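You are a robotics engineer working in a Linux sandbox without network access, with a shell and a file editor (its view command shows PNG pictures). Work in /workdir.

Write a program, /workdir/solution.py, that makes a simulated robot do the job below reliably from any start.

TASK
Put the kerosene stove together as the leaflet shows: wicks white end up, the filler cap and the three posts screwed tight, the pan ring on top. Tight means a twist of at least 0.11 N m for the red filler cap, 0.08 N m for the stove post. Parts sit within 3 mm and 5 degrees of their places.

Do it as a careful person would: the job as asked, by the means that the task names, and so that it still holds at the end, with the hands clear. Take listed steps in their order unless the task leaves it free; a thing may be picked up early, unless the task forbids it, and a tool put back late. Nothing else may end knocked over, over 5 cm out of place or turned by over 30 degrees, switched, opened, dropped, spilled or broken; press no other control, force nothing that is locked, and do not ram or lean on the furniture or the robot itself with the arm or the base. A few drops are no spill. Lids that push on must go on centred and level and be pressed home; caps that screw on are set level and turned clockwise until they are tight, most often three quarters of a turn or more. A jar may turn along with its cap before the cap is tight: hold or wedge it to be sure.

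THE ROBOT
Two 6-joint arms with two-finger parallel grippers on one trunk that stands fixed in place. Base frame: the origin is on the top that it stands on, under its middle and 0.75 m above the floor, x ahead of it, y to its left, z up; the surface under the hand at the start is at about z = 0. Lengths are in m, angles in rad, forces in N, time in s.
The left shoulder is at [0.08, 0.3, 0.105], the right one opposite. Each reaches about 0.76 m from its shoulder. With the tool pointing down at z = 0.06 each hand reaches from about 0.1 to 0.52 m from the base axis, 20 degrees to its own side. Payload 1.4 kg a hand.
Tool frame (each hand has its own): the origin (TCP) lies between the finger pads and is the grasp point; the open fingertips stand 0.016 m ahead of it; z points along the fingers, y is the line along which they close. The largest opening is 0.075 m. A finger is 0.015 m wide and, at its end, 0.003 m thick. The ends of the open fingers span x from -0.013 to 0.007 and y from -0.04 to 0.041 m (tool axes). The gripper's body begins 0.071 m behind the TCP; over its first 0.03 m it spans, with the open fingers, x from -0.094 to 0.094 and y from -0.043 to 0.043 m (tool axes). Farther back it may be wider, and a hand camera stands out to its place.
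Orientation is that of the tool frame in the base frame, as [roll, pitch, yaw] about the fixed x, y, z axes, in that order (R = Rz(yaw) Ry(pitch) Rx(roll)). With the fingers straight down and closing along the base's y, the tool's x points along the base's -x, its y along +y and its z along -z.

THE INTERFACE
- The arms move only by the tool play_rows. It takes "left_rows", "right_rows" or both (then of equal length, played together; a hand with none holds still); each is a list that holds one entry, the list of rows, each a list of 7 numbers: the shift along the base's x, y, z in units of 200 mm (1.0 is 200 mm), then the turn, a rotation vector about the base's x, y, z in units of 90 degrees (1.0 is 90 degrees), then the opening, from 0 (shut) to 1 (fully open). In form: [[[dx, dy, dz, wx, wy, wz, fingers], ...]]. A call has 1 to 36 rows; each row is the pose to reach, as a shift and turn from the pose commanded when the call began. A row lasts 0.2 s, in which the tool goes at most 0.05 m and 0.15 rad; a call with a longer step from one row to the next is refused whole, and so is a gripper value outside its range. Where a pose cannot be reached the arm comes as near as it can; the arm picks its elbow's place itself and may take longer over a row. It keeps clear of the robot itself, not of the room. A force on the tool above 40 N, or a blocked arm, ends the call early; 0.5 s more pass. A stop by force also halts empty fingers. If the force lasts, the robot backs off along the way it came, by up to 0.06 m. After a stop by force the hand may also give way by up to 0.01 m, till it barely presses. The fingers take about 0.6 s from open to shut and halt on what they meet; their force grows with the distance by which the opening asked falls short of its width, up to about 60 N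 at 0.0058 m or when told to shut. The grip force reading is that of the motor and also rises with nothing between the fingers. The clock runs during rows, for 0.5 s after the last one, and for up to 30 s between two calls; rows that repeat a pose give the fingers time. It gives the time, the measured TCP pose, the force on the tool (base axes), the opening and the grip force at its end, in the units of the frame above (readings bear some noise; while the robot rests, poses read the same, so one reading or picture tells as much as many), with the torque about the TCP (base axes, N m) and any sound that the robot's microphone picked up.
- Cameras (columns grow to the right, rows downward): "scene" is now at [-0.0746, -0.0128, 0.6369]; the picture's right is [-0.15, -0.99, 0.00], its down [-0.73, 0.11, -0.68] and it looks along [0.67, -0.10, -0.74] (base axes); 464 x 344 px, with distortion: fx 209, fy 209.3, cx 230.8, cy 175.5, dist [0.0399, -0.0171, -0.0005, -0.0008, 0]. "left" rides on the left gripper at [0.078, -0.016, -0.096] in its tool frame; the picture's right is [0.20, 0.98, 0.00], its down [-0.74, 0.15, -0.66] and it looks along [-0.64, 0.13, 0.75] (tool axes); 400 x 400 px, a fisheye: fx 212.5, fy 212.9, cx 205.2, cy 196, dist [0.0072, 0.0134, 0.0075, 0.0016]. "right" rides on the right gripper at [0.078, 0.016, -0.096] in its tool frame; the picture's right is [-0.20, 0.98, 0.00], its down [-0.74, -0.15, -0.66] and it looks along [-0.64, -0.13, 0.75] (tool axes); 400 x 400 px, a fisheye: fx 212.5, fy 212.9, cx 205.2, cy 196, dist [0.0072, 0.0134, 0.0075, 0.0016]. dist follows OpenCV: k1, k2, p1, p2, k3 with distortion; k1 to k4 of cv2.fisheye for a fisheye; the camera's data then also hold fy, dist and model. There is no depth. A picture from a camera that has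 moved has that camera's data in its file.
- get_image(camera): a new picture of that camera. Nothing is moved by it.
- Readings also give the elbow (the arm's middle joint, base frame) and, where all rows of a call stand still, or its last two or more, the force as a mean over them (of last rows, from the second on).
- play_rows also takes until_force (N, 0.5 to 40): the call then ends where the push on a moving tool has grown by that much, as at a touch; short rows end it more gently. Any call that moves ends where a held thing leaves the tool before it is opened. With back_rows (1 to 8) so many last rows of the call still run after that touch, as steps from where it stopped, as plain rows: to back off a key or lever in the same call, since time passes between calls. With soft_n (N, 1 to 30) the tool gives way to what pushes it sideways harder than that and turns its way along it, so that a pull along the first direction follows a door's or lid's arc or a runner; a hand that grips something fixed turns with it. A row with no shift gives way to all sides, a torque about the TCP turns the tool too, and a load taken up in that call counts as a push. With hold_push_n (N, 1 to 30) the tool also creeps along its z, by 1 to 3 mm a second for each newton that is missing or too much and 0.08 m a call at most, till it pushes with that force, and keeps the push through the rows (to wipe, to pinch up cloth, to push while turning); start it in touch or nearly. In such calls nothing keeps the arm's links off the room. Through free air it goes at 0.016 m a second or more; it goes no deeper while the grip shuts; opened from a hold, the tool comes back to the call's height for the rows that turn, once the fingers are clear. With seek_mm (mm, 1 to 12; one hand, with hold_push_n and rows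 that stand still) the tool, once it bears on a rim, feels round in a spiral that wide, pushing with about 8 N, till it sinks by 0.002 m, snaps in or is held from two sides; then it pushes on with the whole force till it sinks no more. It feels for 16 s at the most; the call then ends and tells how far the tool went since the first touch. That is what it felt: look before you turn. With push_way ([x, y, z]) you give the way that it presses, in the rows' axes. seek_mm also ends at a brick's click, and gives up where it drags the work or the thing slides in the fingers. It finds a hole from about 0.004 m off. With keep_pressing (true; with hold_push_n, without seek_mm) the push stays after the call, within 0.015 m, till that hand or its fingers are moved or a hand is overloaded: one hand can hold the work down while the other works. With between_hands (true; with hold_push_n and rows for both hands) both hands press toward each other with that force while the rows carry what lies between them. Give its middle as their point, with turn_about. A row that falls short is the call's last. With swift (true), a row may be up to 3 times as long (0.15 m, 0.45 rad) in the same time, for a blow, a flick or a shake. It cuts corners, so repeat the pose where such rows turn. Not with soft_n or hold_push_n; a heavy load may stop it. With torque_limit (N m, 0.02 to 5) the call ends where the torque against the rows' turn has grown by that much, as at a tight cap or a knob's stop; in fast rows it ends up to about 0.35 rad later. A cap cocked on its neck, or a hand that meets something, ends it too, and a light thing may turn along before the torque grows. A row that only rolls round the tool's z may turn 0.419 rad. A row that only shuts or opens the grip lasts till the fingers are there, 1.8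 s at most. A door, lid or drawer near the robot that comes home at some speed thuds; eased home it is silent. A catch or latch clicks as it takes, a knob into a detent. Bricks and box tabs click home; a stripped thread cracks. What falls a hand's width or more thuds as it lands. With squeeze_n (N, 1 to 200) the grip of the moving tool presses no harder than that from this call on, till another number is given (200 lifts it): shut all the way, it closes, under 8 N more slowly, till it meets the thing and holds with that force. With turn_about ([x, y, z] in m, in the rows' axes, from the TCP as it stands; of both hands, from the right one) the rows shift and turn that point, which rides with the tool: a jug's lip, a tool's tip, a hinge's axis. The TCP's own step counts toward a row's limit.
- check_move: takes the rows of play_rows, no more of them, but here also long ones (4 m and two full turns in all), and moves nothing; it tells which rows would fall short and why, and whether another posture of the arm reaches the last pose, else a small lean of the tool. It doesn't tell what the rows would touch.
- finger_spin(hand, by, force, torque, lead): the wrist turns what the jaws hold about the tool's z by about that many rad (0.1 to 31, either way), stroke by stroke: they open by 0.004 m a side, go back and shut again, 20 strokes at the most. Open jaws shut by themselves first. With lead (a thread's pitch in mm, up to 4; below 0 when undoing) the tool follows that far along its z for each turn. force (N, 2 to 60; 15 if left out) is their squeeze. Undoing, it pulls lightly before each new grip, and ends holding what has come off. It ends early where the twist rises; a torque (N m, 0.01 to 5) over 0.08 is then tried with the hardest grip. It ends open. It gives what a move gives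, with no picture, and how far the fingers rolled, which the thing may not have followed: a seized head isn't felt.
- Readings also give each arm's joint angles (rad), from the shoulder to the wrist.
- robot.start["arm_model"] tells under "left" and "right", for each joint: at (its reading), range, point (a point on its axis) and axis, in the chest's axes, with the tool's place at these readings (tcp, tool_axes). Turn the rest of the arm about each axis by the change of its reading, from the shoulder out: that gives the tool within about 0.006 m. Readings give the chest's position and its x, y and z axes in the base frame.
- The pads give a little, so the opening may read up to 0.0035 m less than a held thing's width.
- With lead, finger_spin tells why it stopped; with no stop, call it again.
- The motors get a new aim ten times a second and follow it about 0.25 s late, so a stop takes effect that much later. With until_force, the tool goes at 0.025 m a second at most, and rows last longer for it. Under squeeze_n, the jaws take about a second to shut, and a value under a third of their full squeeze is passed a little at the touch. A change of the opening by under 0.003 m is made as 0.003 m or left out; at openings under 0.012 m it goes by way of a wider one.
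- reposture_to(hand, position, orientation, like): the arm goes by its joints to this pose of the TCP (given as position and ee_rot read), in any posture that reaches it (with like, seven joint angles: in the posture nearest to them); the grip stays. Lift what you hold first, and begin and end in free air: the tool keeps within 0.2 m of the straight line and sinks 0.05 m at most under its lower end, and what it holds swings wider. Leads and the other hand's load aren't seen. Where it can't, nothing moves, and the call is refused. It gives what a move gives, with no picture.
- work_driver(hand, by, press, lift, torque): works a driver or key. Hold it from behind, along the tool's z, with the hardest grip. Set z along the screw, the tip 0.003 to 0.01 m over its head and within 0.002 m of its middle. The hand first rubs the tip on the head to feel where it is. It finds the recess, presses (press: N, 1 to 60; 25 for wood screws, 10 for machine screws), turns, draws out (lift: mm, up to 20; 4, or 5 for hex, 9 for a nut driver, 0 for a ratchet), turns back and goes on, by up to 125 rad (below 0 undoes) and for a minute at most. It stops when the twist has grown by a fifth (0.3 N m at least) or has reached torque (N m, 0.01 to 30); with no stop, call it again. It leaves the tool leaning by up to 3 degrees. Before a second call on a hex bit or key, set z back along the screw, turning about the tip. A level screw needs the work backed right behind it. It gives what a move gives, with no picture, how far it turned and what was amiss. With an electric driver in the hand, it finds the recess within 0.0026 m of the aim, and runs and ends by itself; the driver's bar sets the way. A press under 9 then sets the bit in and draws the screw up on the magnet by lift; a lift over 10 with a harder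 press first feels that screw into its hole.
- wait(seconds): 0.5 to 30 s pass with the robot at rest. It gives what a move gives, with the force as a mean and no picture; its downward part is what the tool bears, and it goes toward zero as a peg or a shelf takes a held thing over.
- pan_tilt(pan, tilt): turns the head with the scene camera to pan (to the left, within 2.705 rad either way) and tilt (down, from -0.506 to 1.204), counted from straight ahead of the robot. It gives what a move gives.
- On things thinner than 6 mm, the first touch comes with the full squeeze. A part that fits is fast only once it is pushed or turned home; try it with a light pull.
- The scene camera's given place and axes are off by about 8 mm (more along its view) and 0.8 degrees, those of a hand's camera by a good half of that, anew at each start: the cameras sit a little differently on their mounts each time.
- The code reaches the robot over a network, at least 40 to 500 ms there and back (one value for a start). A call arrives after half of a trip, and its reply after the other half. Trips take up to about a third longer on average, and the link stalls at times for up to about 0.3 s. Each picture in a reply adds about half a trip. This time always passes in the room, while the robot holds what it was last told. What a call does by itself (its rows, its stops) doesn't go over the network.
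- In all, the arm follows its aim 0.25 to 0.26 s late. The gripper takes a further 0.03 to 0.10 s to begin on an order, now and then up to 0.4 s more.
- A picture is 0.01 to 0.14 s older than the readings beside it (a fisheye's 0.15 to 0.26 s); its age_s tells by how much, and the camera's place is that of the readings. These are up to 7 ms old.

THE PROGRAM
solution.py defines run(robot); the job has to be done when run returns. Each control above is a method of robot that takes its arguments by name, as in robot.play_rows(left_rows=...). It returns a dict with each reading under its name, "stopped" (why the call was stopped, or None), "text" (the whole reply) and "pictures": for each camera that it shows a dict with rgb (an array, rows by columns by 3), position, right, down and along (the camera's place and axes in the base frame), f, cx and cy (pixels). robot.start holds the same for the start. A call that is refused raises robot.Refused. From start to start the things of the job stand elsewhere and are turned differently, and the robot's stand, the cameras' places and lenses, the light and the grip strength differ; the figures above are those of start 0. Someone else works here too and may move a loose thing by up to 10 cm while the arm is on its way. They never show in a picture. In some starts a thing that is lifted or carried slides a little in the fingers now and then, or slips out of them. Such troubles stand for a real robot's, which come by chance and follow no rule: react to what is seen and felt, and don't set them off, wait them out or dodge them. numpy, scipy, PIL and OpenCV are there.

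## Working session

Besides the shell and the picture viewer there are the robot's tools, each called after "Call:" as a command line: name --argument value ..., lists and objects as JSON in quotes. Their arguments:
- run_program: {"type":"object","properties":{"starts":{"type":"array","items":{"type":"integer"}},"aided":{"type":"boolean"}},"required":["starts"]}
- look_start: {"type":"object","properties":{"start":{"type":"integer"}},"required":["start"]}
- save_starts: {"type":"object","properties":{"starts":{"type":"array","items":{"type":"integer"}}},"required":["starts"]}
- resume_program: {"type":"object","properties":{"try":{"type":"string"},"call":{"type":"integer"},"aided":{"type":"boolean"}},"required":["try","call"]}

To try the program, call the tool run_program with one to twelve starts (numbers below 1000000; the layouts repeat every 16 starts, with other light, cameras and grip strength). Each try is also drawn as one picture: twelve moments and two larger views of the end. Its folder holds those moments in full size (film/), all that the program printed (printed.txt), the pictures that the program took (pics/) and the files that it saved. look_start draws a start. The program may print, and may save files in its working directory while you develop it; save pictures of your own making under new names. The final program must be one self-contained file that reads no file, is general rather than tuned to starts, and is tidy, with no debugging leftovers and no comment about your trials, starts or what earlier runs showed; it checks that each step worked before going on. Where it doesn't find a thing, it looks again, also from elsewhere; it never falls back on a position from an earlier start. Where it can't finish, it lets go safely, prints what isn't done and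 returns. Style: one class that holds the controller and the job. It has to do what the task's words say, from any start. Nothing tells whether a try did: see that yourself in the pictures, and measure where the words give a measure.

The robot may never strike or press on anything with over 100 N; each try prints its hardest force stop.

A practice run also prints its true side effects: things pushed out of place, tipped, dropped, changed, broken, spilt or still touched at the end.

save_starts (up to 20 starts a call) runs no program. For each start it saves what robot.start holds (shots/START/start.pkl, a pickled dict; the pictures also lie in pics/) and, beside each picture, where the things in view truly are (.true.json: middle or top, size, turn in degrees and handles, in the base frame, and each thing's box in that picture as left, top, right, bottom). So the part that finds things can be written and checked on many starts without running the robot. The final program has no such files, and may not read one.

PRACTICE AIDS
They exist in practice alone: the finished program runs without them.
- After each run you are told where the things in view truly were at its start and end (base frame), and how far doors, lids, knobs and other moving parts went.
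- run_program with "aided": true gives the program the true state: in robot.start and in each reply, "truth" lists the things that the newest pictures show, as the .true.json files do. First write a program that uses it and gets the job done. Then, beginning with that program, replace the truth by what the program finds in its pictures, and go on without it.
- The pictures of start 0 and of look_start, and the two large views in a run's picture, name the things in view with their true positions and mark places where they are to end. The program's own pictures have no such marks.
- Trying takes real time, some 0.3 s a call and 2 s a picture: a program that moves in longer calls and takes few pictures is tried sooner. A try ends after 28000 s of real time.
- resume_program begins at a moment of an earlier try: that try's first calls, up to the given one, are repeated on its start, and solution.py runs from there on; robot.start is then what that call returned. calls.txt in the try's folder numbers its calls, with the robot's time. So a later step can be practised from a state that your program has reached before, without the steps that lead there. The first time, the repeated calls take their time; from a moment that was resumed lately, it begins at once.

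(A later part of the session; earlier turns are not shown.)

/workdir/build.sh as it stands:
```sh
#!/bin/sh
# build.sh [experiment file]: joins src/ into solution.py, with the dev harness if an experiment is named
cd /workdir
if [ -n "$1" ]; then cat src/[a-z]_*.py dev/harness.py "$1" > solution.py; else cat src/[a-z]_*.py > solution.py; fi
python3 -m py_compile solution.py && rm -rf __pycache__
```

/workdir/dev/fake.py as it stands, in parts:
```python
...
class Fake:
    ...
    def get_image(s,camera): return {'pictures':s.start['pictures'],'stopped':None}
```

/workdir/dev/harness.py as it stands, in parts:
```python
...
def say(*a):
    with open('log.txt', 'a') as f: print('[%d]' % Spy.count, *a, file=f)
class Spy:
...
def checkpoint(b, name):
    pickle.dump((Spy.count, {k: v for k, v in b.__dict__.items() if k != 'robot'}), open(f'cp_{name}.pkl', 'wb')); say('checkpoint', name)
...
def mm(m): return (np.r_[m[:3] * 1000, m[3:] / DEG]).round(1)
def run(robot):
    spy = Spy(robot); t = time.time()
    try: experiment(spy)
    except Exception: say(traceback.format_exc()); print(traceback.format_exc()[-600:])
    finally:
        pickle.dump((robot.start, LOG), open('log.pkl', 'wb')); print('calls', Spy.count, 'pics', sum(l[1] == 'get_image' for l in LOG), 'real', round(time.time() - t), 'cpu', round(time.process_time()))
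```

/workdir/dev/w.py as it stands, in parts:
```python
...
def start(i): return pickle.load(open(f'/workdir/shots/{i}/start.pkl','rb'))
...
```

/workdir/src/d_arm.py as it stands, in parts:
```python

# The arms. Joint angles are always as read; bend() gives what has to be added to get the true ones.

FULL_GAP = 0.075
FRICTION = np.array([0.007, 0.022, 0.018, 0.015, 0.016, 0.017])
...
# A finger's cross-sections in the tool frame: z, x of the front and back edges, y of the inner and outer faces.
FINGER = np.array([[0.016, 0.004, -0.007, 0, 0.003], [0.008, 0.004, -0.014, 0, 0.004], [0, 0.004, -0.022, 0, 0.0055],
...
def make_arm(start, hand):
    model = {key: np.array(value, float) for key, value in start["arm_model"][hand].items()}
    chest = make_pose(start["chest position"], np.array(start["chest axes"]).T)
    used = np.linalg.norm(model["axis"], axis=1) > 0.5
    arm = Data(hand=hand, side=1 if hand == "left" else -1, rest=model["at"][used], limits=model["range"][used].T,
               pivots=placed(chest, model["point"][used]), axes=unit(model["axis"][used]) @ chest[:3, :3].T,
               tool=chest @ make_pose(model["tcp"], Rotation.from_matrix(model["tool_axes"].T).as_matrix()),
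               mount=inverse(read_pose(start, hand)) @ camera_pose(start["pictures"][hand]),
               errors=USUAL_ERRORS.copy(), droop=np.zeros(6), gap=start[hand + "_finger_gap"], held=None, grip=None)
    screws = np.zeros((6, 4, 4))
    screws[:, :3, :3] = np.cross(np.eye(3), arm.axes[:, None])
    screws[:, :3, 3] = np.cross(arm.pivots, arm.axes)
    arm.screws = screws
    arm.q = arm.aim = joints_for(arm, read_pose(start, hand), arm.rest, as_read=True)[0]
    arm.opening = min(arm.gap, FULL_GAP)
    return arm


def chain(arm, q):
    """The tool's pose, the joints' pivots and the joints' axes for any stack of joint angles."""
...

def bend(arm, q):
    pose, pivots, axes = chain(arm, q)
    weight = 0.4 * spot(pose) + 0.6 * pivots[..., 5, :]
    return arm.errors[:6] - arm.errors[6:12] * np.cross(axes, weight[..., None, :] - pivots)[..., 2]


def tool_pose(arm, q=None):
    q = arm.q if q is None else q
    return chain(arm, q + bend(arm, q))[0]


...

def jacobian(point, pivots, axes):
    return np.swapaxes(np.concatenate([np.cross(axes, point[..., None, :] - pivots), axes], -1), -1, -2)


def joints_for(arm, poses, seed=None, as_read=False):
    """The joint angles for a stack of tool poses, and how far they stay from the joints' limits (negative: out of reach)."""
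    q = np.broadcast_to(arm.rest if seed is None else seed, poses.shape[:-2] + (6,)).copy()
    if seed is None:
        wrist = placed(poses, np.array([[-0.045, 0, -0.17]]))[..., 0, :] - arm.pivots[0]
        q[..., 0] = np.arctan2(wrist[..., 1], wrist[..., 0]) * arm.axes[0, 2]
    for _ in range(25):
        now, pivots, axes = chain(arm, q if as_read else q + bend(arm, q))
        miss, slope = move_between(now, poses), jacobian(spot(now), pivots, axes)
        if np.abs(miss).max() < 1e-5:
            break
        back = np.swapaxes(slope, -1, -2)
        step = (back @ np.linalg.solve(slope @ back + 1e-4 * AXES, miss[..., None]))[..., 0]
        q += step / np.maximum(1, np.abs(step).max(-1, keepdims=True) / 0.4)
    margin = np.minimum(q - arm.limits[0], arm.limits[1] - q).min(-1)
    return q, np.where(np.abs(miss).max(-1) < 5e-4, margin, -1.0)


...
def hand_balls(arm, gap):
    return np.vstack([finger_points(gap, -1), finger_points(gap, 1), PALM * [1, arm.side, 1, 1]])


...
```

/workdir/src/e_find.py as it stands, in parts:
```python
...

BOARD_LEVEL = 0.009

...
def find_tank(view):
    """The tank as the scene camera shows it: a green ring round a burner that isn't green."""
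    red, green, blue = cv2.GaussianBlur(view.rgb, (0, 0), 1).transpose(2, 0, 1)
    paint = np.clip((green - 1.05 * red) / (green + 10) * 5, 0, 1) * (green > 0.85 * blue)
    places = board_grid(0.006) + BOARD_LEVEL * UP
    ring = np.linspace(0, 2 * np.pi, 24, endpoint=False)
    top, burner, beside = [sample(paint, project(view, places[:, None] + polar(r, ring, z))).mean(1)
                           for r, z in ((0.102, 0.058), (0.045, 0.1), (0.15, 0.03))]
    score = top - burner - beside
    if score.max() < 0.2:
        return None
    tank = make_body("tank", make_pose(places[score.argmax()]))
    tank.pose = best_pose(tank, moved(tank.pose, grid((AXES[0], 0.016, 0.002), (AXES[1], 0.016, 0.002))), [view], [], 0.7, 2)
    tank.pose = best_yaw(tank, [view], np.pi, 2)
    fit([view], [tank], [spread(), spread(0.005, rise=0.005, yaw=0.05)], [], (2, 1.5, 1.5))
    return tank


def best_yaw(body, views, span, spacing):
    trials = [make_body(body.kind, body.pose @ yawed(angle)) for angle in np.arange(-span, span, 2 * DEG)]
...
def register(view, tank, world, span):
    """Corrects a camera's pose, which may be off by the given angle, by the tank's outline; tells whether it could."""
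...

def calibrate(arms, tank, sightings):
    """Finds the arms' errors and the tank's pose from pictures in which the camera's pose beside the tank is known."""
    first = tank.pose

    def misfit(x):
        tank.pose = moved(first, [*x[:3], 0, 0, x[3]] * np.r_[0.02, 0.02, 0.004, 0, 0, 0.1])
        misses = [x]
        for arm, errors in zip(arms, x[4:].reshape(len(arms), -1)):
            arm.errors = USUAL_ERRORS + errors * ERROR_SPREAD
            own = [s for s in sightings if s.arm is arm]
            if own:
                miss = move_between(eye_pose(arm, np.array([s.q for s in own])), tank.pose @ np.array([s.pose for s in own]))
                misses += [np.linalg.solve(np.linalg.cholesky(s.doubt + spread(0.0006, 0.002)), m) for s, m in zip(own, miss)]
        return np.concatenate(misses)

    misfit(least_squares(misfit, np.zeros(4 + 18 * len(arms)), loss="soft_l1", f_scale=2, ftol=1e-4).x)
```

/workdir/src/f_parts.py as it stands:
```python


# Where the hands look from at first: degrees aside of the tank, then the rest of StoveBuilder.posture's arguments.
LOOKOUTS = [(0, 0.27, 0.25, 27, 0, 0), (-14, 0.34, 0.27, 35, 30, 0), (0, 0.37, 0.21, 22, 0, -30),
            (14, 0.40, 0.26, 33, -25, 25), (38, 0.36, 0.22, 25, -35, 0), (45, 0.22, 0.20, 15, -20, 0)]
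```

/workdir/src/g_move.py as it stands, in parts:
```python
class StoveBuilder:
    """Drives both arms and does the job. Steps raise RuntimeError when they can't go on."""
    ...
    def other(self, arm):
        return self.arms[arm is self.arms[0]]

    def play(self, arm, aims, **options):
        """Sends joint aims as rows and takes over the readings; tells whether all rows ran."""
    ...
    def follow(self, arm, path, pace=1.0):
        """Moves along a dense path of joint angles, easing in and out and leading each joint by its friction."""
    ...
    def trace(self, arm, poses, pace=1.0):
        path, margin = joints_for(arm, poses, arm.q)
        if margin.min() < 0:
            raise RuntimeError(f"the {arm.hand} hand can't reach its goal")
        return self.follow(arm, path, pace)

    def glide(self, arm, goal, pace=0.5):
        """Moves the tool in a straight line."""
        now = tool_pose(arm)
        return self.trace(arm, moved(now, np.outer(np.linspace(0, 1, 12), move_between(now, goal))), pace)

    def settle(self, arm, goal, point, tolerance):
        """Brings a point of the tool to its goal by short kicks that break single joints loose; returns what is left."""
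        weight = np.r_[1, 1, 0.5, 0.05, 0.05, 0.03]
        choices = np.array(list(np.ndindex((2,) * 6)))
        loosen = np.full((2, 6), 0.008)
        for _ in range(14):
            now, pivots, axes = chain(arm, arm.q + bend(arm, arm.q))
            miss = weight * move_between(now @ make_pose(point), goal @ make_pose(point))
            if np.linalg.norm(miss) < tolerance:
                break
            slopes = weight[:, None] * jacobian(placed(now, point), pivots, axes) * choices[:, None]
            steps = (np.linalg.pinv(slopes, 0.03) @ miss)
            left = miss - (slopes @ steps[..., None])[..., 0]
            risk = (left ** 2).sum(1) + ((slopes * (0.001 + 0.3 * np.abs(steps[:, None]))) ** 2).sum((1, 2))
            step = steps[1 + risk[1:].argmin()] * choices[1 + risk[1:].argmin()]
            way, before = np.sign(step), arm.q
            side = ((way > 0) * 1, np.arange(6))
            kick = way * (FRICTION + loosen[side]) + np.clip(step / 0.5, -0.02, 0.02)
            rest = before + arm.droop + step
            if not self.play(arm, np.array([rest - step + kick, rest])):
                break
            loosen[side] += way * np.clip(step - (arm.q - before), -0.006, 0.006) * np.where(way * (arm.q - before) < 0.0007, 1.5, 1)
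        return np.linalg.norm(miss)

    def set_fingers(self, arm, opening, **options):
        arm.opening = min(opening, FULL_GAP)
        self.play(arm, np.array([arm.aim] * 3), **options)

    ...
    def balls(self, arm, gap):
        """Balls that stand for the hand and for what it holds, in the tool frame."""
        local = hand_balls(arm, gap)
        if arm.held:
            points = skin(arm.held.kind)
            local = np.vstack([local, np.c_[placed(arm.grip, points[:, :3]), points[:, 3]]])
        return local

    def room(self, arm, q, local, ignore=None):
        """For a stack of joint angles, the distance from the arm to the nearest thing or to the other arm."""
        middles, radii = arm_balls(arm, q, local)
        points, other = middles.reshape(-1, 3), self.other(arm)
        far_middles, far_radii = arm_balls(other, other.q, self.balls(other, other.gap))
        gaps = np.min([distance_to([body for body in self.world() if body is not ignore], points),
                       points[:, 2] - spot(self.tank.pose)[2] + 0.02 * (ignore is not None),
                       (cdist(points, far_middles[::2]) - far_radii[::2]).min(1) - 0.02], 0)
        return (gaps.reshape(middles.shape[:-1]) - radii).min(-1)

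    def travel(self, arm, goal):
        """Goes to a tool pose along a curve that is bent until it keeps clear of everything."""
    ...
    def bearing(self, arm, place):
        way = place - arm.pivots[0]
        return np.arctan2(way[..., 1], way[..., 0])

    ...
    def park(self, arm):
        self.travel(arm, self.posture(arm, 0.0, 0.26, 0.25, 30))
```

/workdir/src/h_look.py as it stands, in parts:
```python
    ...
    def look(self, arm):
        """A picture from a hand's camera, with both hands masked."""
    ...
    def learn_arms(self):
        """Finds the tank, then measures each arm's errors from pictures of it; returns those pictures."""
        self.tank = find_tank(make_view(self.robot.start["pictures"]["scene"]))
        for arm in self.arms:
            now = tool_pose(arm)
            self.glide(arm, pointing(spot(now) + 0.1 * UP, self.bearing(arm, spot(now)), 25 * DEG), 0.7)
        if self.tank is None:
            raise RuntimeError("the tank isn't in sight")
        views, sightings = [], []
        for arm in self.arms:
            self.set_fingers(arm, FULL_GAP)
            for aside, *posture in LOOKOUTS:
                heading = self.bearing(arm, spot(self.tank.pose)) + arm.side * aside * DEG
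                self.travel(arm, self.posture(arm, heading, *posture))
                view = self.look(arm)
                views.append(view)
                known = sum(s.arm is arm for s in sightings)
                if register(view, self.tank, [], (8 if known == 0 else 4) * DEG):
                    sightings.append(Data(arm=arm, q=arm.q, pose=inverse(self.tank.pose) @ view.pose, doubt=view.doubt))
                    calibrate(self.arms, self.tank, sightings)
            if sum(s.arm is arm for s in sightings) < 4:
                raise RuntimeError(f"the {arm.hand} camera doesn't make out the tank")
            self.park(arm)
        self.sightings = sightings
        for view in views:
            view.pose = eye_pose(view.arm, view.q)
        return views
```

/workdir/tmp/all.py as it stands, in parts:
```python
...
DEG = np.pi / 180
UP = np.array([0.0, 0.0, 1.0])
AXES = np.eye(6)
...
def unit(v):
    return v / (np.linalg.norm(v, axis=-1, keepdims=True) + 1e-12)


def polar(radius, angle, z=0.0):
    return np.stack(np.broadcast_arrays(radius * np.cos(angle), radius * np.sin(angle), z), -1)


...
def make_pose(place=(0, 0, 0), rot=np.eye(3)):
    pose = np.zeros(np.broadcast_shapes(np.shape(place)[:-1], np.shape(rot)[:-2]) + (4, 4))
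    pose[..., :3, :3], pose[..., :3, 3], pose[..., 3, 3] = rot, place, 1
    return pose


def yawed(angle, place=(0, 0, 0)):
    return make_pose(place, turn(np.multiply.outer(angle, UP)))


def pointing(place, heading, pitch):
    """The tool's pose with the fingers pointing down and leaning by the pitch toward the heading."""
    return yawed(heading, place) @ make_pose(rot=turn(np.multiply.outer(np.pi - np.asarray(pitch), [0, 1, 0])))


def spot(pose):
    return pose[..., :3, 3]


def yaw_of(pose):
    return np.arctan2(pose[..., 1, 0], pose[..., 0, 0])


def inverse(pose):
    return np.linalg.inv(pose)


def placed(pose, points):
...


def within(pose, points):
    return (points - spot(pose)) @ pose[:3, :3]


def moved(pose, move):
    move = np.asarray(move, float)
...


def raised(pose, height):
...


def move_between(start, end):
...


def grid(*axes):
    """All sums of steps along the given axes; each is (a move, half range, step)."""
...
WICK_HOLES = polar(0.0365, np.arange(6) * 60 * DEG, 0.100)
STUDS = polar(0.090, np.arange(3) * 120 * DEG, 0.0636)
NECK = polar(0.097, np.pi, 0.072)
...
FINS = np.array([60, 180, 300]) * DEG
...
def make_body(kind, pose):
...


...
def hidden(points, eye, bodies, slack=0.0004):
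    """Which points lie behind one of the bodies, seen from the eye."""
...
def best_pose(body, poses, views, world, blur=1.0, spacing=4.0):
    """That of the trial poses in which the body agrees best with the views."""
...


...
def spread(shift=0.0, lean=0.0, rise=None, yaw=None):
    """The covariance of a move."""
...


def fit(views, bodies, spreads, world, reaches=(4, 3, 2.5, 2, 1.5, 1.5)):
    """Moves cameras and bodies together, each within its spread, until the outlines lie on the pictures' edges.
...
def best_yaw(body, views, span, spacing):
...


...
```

```bash
cd /workdir && python3 - <<'EOF'
import re
s=open('/workdir/src/d_arm.py').read()
s=s.replace('''USUAL_ERRORS = np.r_[np.zeros(6), 0, 0.03, 0, 0.15, 0.1, 0, np.zeros(6)]
ERROR_SPREAD = np.r_[0.04, 0.06, 0.08, 0.08, 0.05, 0.05, 1e-4, 0.05, 0.08, 0.1, 0.12, 1e-4, [0.004] * 3, [0.009] * 3]
''','''# An arm's errors: the joints' offsets, their sag for each metre of lever, the camera's seat and the base's seat.
USUAL_ERRORS = np.array([[0] * 6, [0, 0.03, 0, 0.15, 0.1, 0], [0] * 6, [0] * 6])
ERROR_SPREAD = np.array([[0.04, 0.06, 0.08, 0.08, 0.05, 0.05], [0, 0.05, 0.05, 0.1, 0.1, 0],
                         [0.004] * 3 + [0.009] * 3, [0.02, 0.02, 0.01, 0.008, 0.008, 0]])
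''')
s=s.replace("# The arms. Joint angles are always as read; bend() gives what has to be added to get the true ones.","# The arms. Joint angles are always as read; true_chain() tells where they really put the arm.")
a=s.index('def bend'); b=s.index('def jacobian')
s=s[:a]+'''def true_chain(arm, q):
    pose, pivots, axes = chain(arm, q)
    weight = 0.4 * spot(pose) + 0.6 * pivots[..., 5, :]
    pose, pivots, axes = chain(arm, q + arm.errors[0] - arm.errors[1] * np.cross(axes, weight[..., None, :] - pivots)[..., 2])
    base = moved(make_pose(arm.pivots[0]), arm.errors[3]) @ make_pose(-arm.pivots[0])
    return base @ pose, placed(base, pivots), axes @ base[:3, :3].T


def tool_pose(arm, q=None):
    return true_chain(arm, arm.q if q is None else q)[0]


def eye_pose(arm, q=None):
    return tool_pose(arm, q) @ moved(arm.mount, arm.errors[2])


'''+s[b:]
s=s.replace("chain(arm, q if as_read else q + bend(arm, q))","(chain if as_read else true_chain)(arm, q)").replace("chain(arm, q + bend(arm, q))","true_chain(arm, q)")
s=s.replace("errors=USUAL_ERRORS.copy(),","errors=USUAL_ERRORS, sightings=[],")
open('/workdir/src/d_arm.py','w').write(s)

s=open('/workdir/src/e_find.py').read()
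s=s[:s.index('def calibrate')]+'''def calibrate(arm):
    """Finds an arm's errors from its sightings, the joint angles at which its camera's pose is known."""
    q, poses, doubts = map(np.array, zip(*arm.sightings))
    scales = np.linalg.inv(np.linalg.cholesky(doubts + spread(0.0006, 0.002)))

    def misfit(x):
        arm.errors = USUAL_ERRORS + x.reshape(4, 6) * ERROR_SPREAD
        return np.r_[x, (scales @ move_between(eye_pose(arm, q), poses)[..., None]).ravel()]

    misfit(least_squares(misfit, np.zeros(24), loss="soft_l1", f_scale=2, ftol=1e-4).x)
'''
s=s.replace("    return tank\n\n\ndef best_yaw","    tank.pose[2, 3] = BOARD_LEVEL\n    return tank\n\n\ndef best_yaw")
open('/workdir/src/e_find.py','w').write(s)

s=open('/workdir/src/h_look.py').read()
s=s.replace("views, sightings = [], []","views = []")
s=s.replace('''                known = sum(s.arm is arm for s in sightings)
                if register(view, self.tank, [], (8 if known == 0 else 4) * DEG):
                    sightings.append(Data(arm=arm, q=arm.q, pose=inverse(self.tank.pose) @ view.pose, doubt=view.doubt))
                    calibrate(self.arms, self.tank, sightings)
            if sum(s.arm is arm for s in sightings) < 4:''','''                if register(view, self.tank, [], (4 if arm.sightings else 9) * DEG):
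                    arm.sightings.append((arm.q, view.pose, view.doubt))
                    calibrate(arm)
            if len(arm.sightings) < 4:''')
s=s.replace("        self.sightings = sightings\n","")
open('/workdir/src/h_look.py','w').write(s)
s=open('/workdir/src/g_move.py').read()
s=s.replace("chain(arm, arm.q + bend(arm, arm.q))","true_chain(arm, arm.q)").replace("spot(self.tank.pose)[2]","BOARD_LEVEL")
open('/workdir/src/g_move.py','w').write(s)
EOF
cat > /tmp/t.py <<'EOF'
exec(open('/workdir/dev/w.py').read())
R=pickle.load(open('tmp/sight.pkl','rb'))
n,d=pickle.load(open('runs/007_start2/cp_learnt.pkl','rb')); T=make_pose([.32,0,.009])
for h in ('left','right'):
    arm=make_arm(start(2),h); arm.sightings=[(s.q,T@s.pose,s.doubt) for s in d['sightings'] if s.arm.hand==h]; calibrate(arm); print((arm.errors*1000).round())
    own=[s for s in R[2] if s.hand==h]; Q=np.array([s.q for s in own]); P=np.array([s.pose for s in own]); M=inverse(moved(arm.mount,arm.errors[2]))
    e=move_between(tool_pose(arm,Q),P@M); print('own',np.abs(move_between(eye_pose(arm,np.array([s[0] for s in arm.sightings])),np.array([s[1] for s in arm.sightings]))).max(0)*1000,'\nothers mean',e.mean(0)*1000,'sd',e.std(0)*1000, 'z range',spot(P@M)[:,2].min())
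    arm.sightings+=[(s.q,s.pose,s.doubt) for s in own]; calibrate(arm); print((arm.errors*1000).round())
EOF
python3 /tmp/t.py
```

```text
[[  5.  -7.  13.  17.  20.  22.]
 [  0.  15.  -4.  32.  63.   0.]
 [ -2.   1.  -2.   9.  -0.  -1.]
 [  6.  -1.  -1.   5. -12.   0.]]
own [0.2806 0.4291 0.8463 4.3046 1.4636 3.646 ] 
others mean [ 0.0333 -0.1675 -0.3121  0.2488  1.342  -1.2509] sd [0.7393 0.7447 0.5397 2.199  2.6698 2.6332] z range 0.15476647197562457
[[  5. -10.  15.  11.  19.  21.]
 [  0.  25.  -4. 104. 116.   0.]
 [ -2.   1.   0.   6.   2.  -1.]
 [  6.  -0.   0.   2. -12.   0.]]
[[ -2. -23.  13. -84.  -1. -58.]
 [  0.  35. -18. 101.  94.   0.]
 [  6.  -4.   3.   2.  -2.   1.]
 [-19.   3.   3.   3.   6.   0.]]
own [0.8505 0.4822 0.9146 2.88   1.2552 4.2166] 
others mean [ 0.6313 -0.5397  0.3037  0.2785  0.4077 -0.7218] sd [0.8122 0.7878 0.2621 2.0019 1.9516 3.0454] z range 0.16204900665560926
[[ -4. -20.   5. -79.  -2. -58.]
 [  0.  28. -17. 129. 111.   0.]
 [  5.  -4.   4.   2.  -1.   1.]
 [-20.   3.   2.   4.   5.   0.]]
```

```bash
cd /workdir && python3 - <<'EOF'
s=open('/workdir/src/g_move.py').read()
a=s.index('    def settle'); b=s.index('    def set_fingers')
s=s[:a]+'''    def settle(self, arm, goal, point, tolerance):
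        """Brings a point of the tool to its goal by short kicks that break single joints loose; returns what is left."""
        weight = np.r_[1, 1, 0.3, 0.025, 0.025, 0.01]
        choices = np.array(list(np.ndindex((2,) * 6)))[1:]
        for kicks in range(13):
            now, pivots, axes = true_chain(arm, arm.q)
            miss = weight * move_between(now @ make_pose(point), goal @ make_pose(point))
            if np.linalg.norm(miss) < tolerance or kicks == 12:
                return np.linalg.norm(miss)
            slopes = weight[:, None] * jacobian(placed(now, point), pivots, axes) * choices[:, None]
            back = slopes.transpose(0, 2, 1)
            steps = np.linalg.solve(back @ slopes + 0.015 ** 2 * AXES, back @ miss[:, None])[..., 0]
            left = miss - (slopes @ steps[..., None])[..., 0]
            risk = (left ** 2).sum(1) + ((slopes * (KICK_SCATTER + 0.3 * np.abs(steps[:, None]))) ** 2).sum((1, 2))
            step = steps[risk.argmin()] * choices[risk.argmin()]
            way, before = np.sign(step), arm.q
            side = ((way > 0) * 1, np.arange(6))
            kick = way * (FRICTION + arm.stiction[side]) + step + np.clip(step, -0.008, 0.008)
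            if not self.play(arm, before + arm.droop + np.array([kick, step])):
                return np.inf
            short = np.clip(way * (step - (arm.q - before)), -0.005, 0.005)
            arm.stiction[side] = np.clip(arm.stiction[side] + np.where(way * (arm.q - before) < 0.0007, 0.002 * way ** 2 + short, short), 0, 0.04)

'''+s[b:]
s=s.replace("self.play(arm, np.array([arm.aim] * 3), **options)","self.play(arm, np.array([arm.aim] * 2), **options)")
open('/workdir/src/g_move.py','w').write(s)
s=open('/workdir/src/d_arm.py').read()
s=s.replace("FRICTION = np.array([0.007, 0.022, 0.018, 0.015, 0.016, 0.017])","""FRICTION = np.array([0.007, 0.020, 0.016, 0.015, 0.016, 0.017])
STICTION = np.array([0.010, 0.016, 0.016, 0.013, 0.008, 0.007])
KICK_SCATTER = np.array([0.004, 0.002, 0.002, 0.0015, 0.001, 0.001])""")
s=s.replace("droop=np.zeros(6), gap=","droop=np.zeros(6),\n               stiction=np.array([STICTION] * 2), gap=")
open('/workdir/src/d_arm.py','w').write(s)
EOF
cat >> src/f_parts.py <<'EOF'
# The point between the fingertips that holds things, in the tool frame.
PINCH = np.array([-0.003, 0, 0.008])


def way_of_holding(height, width, opening, pitches, seat, entry, wall=0.0, over=0.0, squeeze=30):
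    """How a part is held and where it goes.

    It is pinched at a height, on its axis or on its wall. Its seat is that far above the board. It meets its guide at
    the entry's height above the seat, and has to come from at least as far over the seat as is given.
    """
    return Data(height=height, width=width, opening=opening, pitches=np.array(pitches) * DEG, seat=seat, entry=entry,
                wall=wall, over=max(over, entry + 0.02), squeeze=squeeze)


HOLDS = {
    "cap": way_of_holding(0.011, 0.030, 0.044, (5, 12, 20, 28), 0.062, 0.010),
    "wick": way_of_holding(0.046, 0.010, 0.024, (20, 25, 30), 0.070, 0.030),
    "narrow": way_of_holding(0.072, 0.056, 0.073, (25, 30, 35), 0.100, 0.009, over=0.05),
    "wide": way_of_holding(0.076, 0.0025, 0.022, (36, 40, 45), 0.100, 0.007, wall=0.0483, over=0.1),
    "spreader": way_of_holding(0.021, 0.013, 0.030, (25, 30, 35), 0.177, 0.008),
    "post": way_of_holding(0.118, 0.015, 0.036, (30, 36, 42), 0.0636, 0.013),
    "shield": way_of_holding(0.087, 0.0025, 0.022, (42, 46, 50), 0.100, 0.007, wall=0.0608, over=0.125),
    "ring": way_of_holding(0.013, 0.004, 0.024, (30, 35, 40), 0.2036, 0.012),
}
EOF
cat >> src/h_look.py <<'EOF'

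    def locate(self, body, view):
        """Corrects the pose of a loose part from a close picture; tells whether it is there."""
        world, eye = self.world(), view.pose
        trials = moved(body.pose, grid((AXES[0], 0.012, 0.001), (AXES[1], 0.012, 0.001)))
        body.pose = best_pose(body, trials, [view], world, 0.8, 3)
        if body.kind == "post":
            body.pose = best_yaw(body, [view], 30 * DEG, 3)
        fit([view], [body], [spread(0.001, 0.004, rise=0.002), spread(0.005, yaw=0.05)], world, (3, 2, 2, 1.5))
        shift = eye @ inverse(view.pose) @ body.pose
        body.pose = yawed(yaw_of(shift), spot(shift))
        return body.matched > 0.4 * body.visible

    def watch(self, arm, focus):
        """Brings the free hand's camera to where it sees a spot from the side, across the other camera's view."""
        turns, backs, ups, pitches = grid((AXES[0], 60, 15), (AXES[1], 0.045, 0.03), (AXES[2], 0.06, 0.03), (AXES[3], 15, 10))[:, :4].T
        headings = self.bearing(arm, focus) + turns * DEG
        poses = pointing(focus + polar(-0.12 - backs, headings, 0.08 + ups), headings, (35 + pitches) * DEG)
        poses = np.concatenate([tool_pose(arm)[None], poses])
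        q, margin = joints_for(arm, poses)
        eyes = eye_pose(arm, q)
        sight = focus - spot(eyes)
        local = (sight[:, None] @ poses[:, :3, :3])[:, 0]
        crossing = np.abs(np.cross(unit(sight * [1, 1, 0]), unit((focus - spot(eye_pose(self.other(arm)))) * [1, 1, 0]))[:, 2])
        score = (crossing - 6 * np.linalg.norm(sight, axis=1) + np.minimum(unit(sight)[:, 2] + 0.6, 0) * 3
                 - 0.1 * np.maximum(np.abs(np.arctan2(-local[:, 0], local[:, 2]) / DEG - 19) - 7, 0)
                 - 0.1 * np.maximum(np.abs(np.arctan2(local[:, 1], local[:, 2]) / DEG) - 25, 0) - 10 * np.maximum(0.15 - margin, 0))
        score[0] += 0.35
        best = np.argsort(-score)[:120]
        score = score[best] - 100 * np.maximum(0.02 - self.room(arm, q[best], self.balls(arm, FULL_GAP)), 0)
        round_focus = focus + polar(0.012, np.arange(8) * np.pi / 4, 0.003)
        score -= [2 * hidden(round_focus, eye, self.world()).mean() for eye in spot(eyes[best])]
        if best[score.argmax()] > 0:
            arm.opening = FULL_GAP
            self.travel(arm, poses[best[score.argmax()]])

    def find_held(self, arm):
        """Measures with both hands' cameras where the held part is beside the tank, and corrects the grip to match."""
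        body, tool = arm.held, tool_pose(arm)
        body.pose = tool @ arm.grip
        world = self.world() + [body]
        views = [self.look(each) for each in (arm, self.other(arm))]
        for view in views:
            register(view, self.tank, world, 1.5 * DEG)
        body.pose = views[0].pose @ inverse(eye_pose(arm)) @ body.pose
        x, y, z = tool[:3, :3].T
        swing = np.r_[np.cross(y, spot(body.pose) - placed(tool, PINCH)), y]
        moves = grid((np.r_[x, 0, 0, 0], 0.004, 0.001), (np.r_[y, 0, 0, 0], 0.003, 0.001), (np.r_[z, 0, 0, 0], 0.004, 0.001), (swing, 0.06, 0.015))
        body.pose = best_pose(body, moved(body.pose, moves), views, world, 0.8, 3)
        fit(views, [self.tank, body], [view.doubt * 100 for view in views] + [spread(), spread(0.003, 0.03) + 0.05 ** 2 * np.outer(swing, swing)],
            world, (3, 2, 2, 1.5, 1.5))
        arm.grip = inverse(tool) @ body.pose
        return views
EOF
cat > src/i_hand.py <<'EOF'

    # Handling parts

    def ease(self, arm, poses, heights, gap, ignore=None):
        """How well the hand can take each of the poses and come down to it: clear of things and of its joints' limits."""
        q, margin = joints_for(arm, raised(poses[..., None, :, :], np.array(heights)))
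        room = np.full(margin.shape, -1.0)
        room[margin > 0] = self.room(arm, q[margin > 0], hand_balls(arm, gap), ignore)
        score = np.minimum(room / 0.015, 1) + 3 * np.minimum(room / 0.004 - 1, 0) + np.minimum(margin, 0.3) + 20 * np.minimum(margin - 0.08, 0)
        return (score - 0.15 * q[..., 5] ** 2).min(-1)

    def plan_grip(self, arm, body, seat):
        """The tool's best pose for taking a part, in the part's frame, and the seat's turn that goes with it."""
        hold = HOLDS[body.kind]
        step = {"post": 60, "ring": 120}.get(body.kind, 10)
        turns = yawed(np.arange(0, 360, step) * DEG)
        seats = seat @ (turns if body.kind == "ring" else yawed(np.arange(0, 360, 10) * DEG))
        if body.kind == "ring":
            spots = [(polar(0.058, FINS[0], hold.height), FINS[0] + flip) for flip in (0, np.pi)]
        else:
            spots = [([0, side * hold.wall, hold.height], 0.0) for side in ((-1, 1) if hold.wall else (0,))]
        options = []
        for pitch in hold.pitches:
            for place, heading in spots:
                grip = pointing(place, heading, pitch) @ make_pose(-PINCH)
                taking = self.ease(arm, body.pose @ turns @ grip, (0, 0.045), hold.opening, body)
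                putting = self.ease(arm, seats @ grip, (0.004, hold.over / 2, hold.over), hold.width + 0.008, body)
                options.append((taking.max() + putting.max(), turns[taking.argmax()], grip, seats[putting.argmax()]))
        self.score, taking, grip, seat = max(options, key=lambda option: option[0])
        body.pose = body.pose @ taking
        return grip, seat

    def pick(self, arm, body, grip):
        hold = HOLDS[body.kind]
        arm.opening = hold.opening
        self.travel(arm, raised(body.pose @ grip, 0.045))
        heading = yaw_of(body.pose)
        self.view = self.look(arm)
        self.locate(body, self.view)
        goal = body.pose @ grip
        self.glide(arm, goal, 0.6)
        self.settle(arm, goal, PINCH, 0.0012)
        self.set_fingers(arm, 0.0, squeeze_n=hold.squeeze)
        self.loose = [other for other in self.loose if other is not body]
        arm.held, arm.grip = body, inverse(tool_pose(arm)) @ body.pose
        self.glide(arm, raised(tool_pose(arm), 0.045), 0.5)

    def line_up(self, arm, seat, tolerance):
        """Brings the held part to just over the mouth of its seat."""
        hold = HOLDS[arm.held.kind]
        self.travel(arm, raised(seat, hold.over) @ inverse(arm.grip))
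        self.glide(arm, raised(seat, hold.entry + 0.012) @ inverse(arm.grip))
        self.watch(self.other(arm), spot(seat) + hold.entry * UP)
        mouth = raised(seat, hold.entry + 0.004)
        for _ in range(4):
            self.views = self.find_held(arm)
            miss = move_between(arm.held.pose, mouth)
            if np.linalg.norm(miss * [1, 1, 0.3, 0.025, 0.025, 0]) < 1.3 * tolerance:
                break
            if np.linalg.norm(miss * [1, 1, 1, 0.1, 0.1, 0]) > 0.005:
                self.glide(arm, mouth @ inverse(arm.grip), 0.3)
            self.settle(arm, mouth @ inverse(arm.grip), spot(arm.grip), tolerance)

    def dip(self, arm, depth):
        """Lowers the hand by the shoulder alone, which leaves it in line better than a move of all joints does."""
        pose, pivots, axes = true_chain(arm, arm.q)
        drop = -depth / jacobian(spot(pose), pivots, axes)[2, 1]
        return self.follow(arm, arm.q + np.outer([0, drop], AXES[1]), 0.15)

    def let_go(self, arm, lift=0.045):
        body = arm.held
        body.pose = tool_pose(arm) @ arm.grip
        self.set_fingers(arm, HOLDS[body.kind].width + 0.01)
        arm.held = None
        self.glide(arm, raised(tool_pose(arm), lift))
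EOF
cat >> dev/harness.py <<'EOF'
NAMES = {'wick tube':'wick','wide pierced sleeve':'wide','narrow pierced sleeve':'narrow','black pan ring':'ring','heat shield':'shield','flame spreader':'spreader','red filler cap':'cap','stove post':'post'}
def START(): return int(os.getcwd().split('start')[-1].split('_')[0].split('/')[0])
def known_layout(b):
    B = lambda k, x, y, z=0.: make_body(k, b.tank.pose @ make_pose([x - .32, y, z]))
    b.loose = [B('cap', .365, .185), B('narrow', .255, -.245), B('wide', .27, -.355), B('shield', .385, .32), B('spreader', .23, -.165), B('ring', .44, -.275)] + [B('post', .487, y) for y in (.08, 0, -.08)] + [B('wick', .26, .17 + .042 * i, .027) for i in range(6)] + [B('rack', .26, .17 + .042 * i) for i in range(6)]
def part(b, kind): return [x for x in b.loose if x.kind == kind][0]
def tell(b, name):
    T = [t for t in b.robot.truth or [] if NAMES.get(t['name'], 'tank') == name and t['name'] in list(NAMES) + ['stove tank']]
    say('   truth', name, [{k: v for k, v in t.items() if k not in ('name', 'size', 'box')} for t in T if np.hypot(t['centre'][0] - .32, t['centre'][1]) < .16])
VIEWS = []
def keep_views(b, tag, views, bodies):
    import copy
    VIEWS.append((Spy.count, tag, [Data(**{k: (v.astype(np.uint8) if k == 'rgb' else v) for k, v in w.__dict__.items() if k not in ('smooth', 'grain', 'arm')}) for w in views], copy.deepcopy(bodies), copy.deepcopy(b.world())))
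    pickle.dump(VIEWS, open('views.pkl', 'wb'))
def standard_watches():
    watch('travel', lambda b, r, arm, goal: (arm.hand, mm(move_between(goal, tool_pose(arm))), 't', b.robot.last['time_s']))
    watch('glide', lambda b, r, arm, goal, *a: (arm.hand, mm(move_between(goal, tool_pose(arm))), (arm.droop*1000).round(0)))
    watch('settle', lambda b, r, arm, goal, point, tol: (round(r*1000,2), mm(move_between(goal@make_pose(point), tool_pose(arm)@make_pose(point)))))
    watch('set_fingers', lambda b, r, arm, *a, **k: (arm.hand, 'gap', arm.gap, b.robot.last[arm.hand + '_grasp_force']))
    watch('plan_grip', lambda b, r, arm, body, seat: (body.kind, 'score %.2f' % b.score, 'pitch %.0f' % (np.arccos(-r[0][2, 2]) / DEG), spot(r[0]), 'az', (yaw_of(body.pose @ r[0] @ yawed(np.pi)) / DEG).round(), (yaw_of(r[1] @ r[0] @ yawed(np.pi)) / DEG).round()))
    watch('locate', lambda b, r, body, view: (body.kind, r, body.matched, body.visible, within(b.tank.pose, spot(body.pose)) + [.32, 0, 0], keep_views(b, 'locate', [view], [body])))
    watch('find_held', lambda b, r, arm: (arm.held.kind, arm.held.matched, arm.held.visible, [(v.matched, v.visible) for v in r], 'in tank frame', mm(move_between(np.eye(4), inverse(b.tank.pose) @ arm.held.pose)), 'sd', mm(np.sqrt(np.diag(arm.held.doubt))), 'pinch', mm(np.r_[within(arm.grip, PINCH), 0, 0, 0])[:3], 'cam', [mm(move_between(eye_pose(v.arm), v.pose)) for v in r], keep_views(b, 'held', r, [arm.held, b.tank])))
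EOF
cat > dev/x2.py <<'EOF'
def stroke(b, arm, axis, angle, sink=0.0, pace=1.0):
    now = tool_pose(arm); s = np.linspace(0, 1, 16)
    return b.trace(arm, raised(yawed(s * angle, axis) @ make_pose(-axis) @ now, -sink * s), pace)
def sense(b, arm, tag):
    o = b.robot.last; say('  ', tag, 'lag', ((arm.aim - arm.q - arm.droop) * 1000).round(), 'F', o[arm.hand + '_ft_force'], 'M', o[arm.hand + '_moment'], 'gap', arm.gap, 'grip', o[arm.hand + '_grasp_force'], 'part', mm(move_between(np.eye(4), inverse(b.tank.pose) @ tool_pose(arm) @ arm.grip)), o.get('sound', ''))
def experiment(robot):
    standard_watches(); n = START()
    b = StoveBuilder(robot); b.learn_arms(); known_layout(b); L, R = b.arms
    checkpoint(b, 'learnt')
    def seat_of(kind, p=(0, 0, 0)): return b.tank.pose @ make_pose([p[0], p[1], HOLDS[kind].seat])
    def put(arm, kind, p=(0, 0, 0), tol=.001, off=(0, 0, 0), deep=.003, release=True):
        body = part(b, kind); grip, seat = b.plan_grip(arm, body, seat_of(kind, p))
        b.pick(arm, body, grip); b.line_up(arm, moved(seat, [*off, 0, 0, 0]), tol); sense(b, arm, 'lined')
        b.dip(arm, .010); sense(b, arm, 'dipped')
        b.glide(arm, raised(moved(seat, [*off, 0, 0, 0]), -deep) @ inverse(arm.grip), .3); sense(b, arm, 'down')
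        keep_views(b, 'down', [b.look(a) for a in b.arms], [body]); tell(b, kind)
        if release:
            b.let_go(arm); body.pose = seat; b.fitted.append(body); keep_views(b, 'after', [b.look(b.other(arm))], [body]); tell(b, kind)
        return body, seat
    def screw(arm, kind, p, count):
        body, seat = put(arm, kind, p, .0007, deep=-.003, release=False); checkpoint(b, kind + 'on'); axis = spot(seat); hold = HOLDS[kind]
        b.park(b.other(arm)); start = seat @ inverse(arm.grip)
        for k in range(count):
            stroke(b, arm, axis, -(30 if k == 0 else 60) * DEG); sense(b, arm, f'turned {k}')
            robot.get_image(camera=arm.hand); tell(b, kind); tell(b, 'tank')
            b.set_fingers(arm, hold.width + .012); s = np.linspace(0, 1, 16)
            b.trace(arm, yawed((s * 60 - 30) * DEG, axis) @ make_pose(-axis) @ raised(start, .002)); b.set_fingers(arm, 0, squeeze_n=15); sense(b, arm, 'gripped')
        b.let_go(arm)
    if n == 2:
        for k, off in enumerate([(0, 0, 0), (.0008, 0, 0), (0, .0014, 0), (-.002, 0, 0), (0, -.0028, 0)]):
            put(L, 'wick', WICK_HOLES[[0, 5, 1, 4, 2][k]], .0005, off, deep=0)
    if n == 3:
        put(R, 'narrow'); put(R, 'wide'); put(R, 'spreader'); b.park(R); put(L, 'shield')
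    if n == 5: screw(L, 'cap', NECK, 10)
    if n == 6: screw(L, 'post', STUDS[1], 14)
EOF
./build.sh dev/x2.py; cat > /tmp/t.py <<'EOF'
exec(open('/workdir/dev/w.py').read()); exec(open('/workdir/dev/fake.py').read()); os.chdir('/tmp'); open('log.txt','w')
exec(open('/workdir/dev/harness.py').read()); exec(open('/workdir/dev/x2.py').read())
def la(self):
    self.tank=make_body('tank',make_pose([.32,0,.009]))
    for arm in self.arms:
        now=tool_pose(arm); self.glide(arm, pointing(spot(now) + 0.1 * UP, self.bearing(arm, spot(now)), 25 * DEG), 0.7); self.park(arm)
StoveBuilder.learn_arms=la
def fh(self,arm): arm.held.pose=tool_pose(arm)@arm.grip; arm.held.matched=arm.held.visible=0; arm.held.doubt=np.eye(6); return []
def lo(self,body,view): body.matched=body.visible=0
StoveBuilder.find_held=fh; StoveBuilder.locate=lo; FRICTION*=0; STICTION*=0
sw=standard_watches; sw(); standard_watches=lambda:0
for n in (2,3,5,6):
    START=lambda:n; run(Fake(start(1)))
EOF
python3 /tmp/t.py; grep -E "plan_grip|Error|travel.*cpu [1-9]" /tmp/log.txt
```

```text
calls 92 pics 20 real 3 cpu 4
calls 161 pics 36 real 3 cpu 7
calls 233 pics 49 real 1 cpu 8
calls 324 pics 66 real 1 cpu 9
[4] plan_grip calls 0 cpu 0.1 ('wick', 'score 2.01', 'pitch 20', array([-0.0056,  0.    ,  0.0525]), 'az', -30.0, -10.0)
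[21] plan_grip calls 0 cpu 0.1 ('wick', 'score 1.66', 'pitch 30', array([-0.0066,  0.    ,  0.0514]), 'az', -20.0, -110.0)
[39] plan_grip calls 0 cpu 0.1 ('wick', 'score 1.81', 'pitch 20', array([-0.0056,  0.    ,  0.0525]), 'az', -10.0, -100.0)
[57] plan_grip calls 0 cpu 0.1 ('wick', 'score -19.93', 'pitch 20', array([-0.0056,  0.    ,  0.0525]), 'az', 0.0, -90.0)
[75] plan_grip calls 0 cpu 0.1 ('wick', 'score 2.08', 'pitch 20', array([-0.0056,  0.    ,  0.0525]), 'az', 10.0, -50.0)
[96] plan_grip calls 0 cpu 0.1 ('narrow', 'score 2.60', 'pitch 30', array([-0.0066,  0.    ,  0.0774]), 'az', 10.0, 50.0)
[112] plan_grip calls 0 cpu 0.2 ('wide', 'score 2.30', 'pitch 45', array([-0.0078, -0.0483,  0.0795]), 'az', -30.0, 40.0)
[128] plan_grip calls 0 cpu 0.1 ('spreader', 'score 2.53', 'pitch 35', array([-0.007 ,  0.    ,  0.0258]), 'az', 40.0, 50.0)
[145] plan_grip calls 0 cpu 0.2 ('shield', 'score 1.01', 'pitch 42', array([-0.0076, -0.0608,  0.0909]), 'az', -10.0, -60.0)
[165] plan_grip calls 0 cpu 0.1 ('cap', 'score 1.83', 'pitch 12', array([-0.0046,  0.    ,  0.0182]), 'az', -60.0, 0.0)
[237] plan_grip calls 0 cpu 0.1 ('post', 'score 2.57', 'pitch 42', array([-0.0076,  0.    ,  0.1219]), 'az', 0.0, -50.0)
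```

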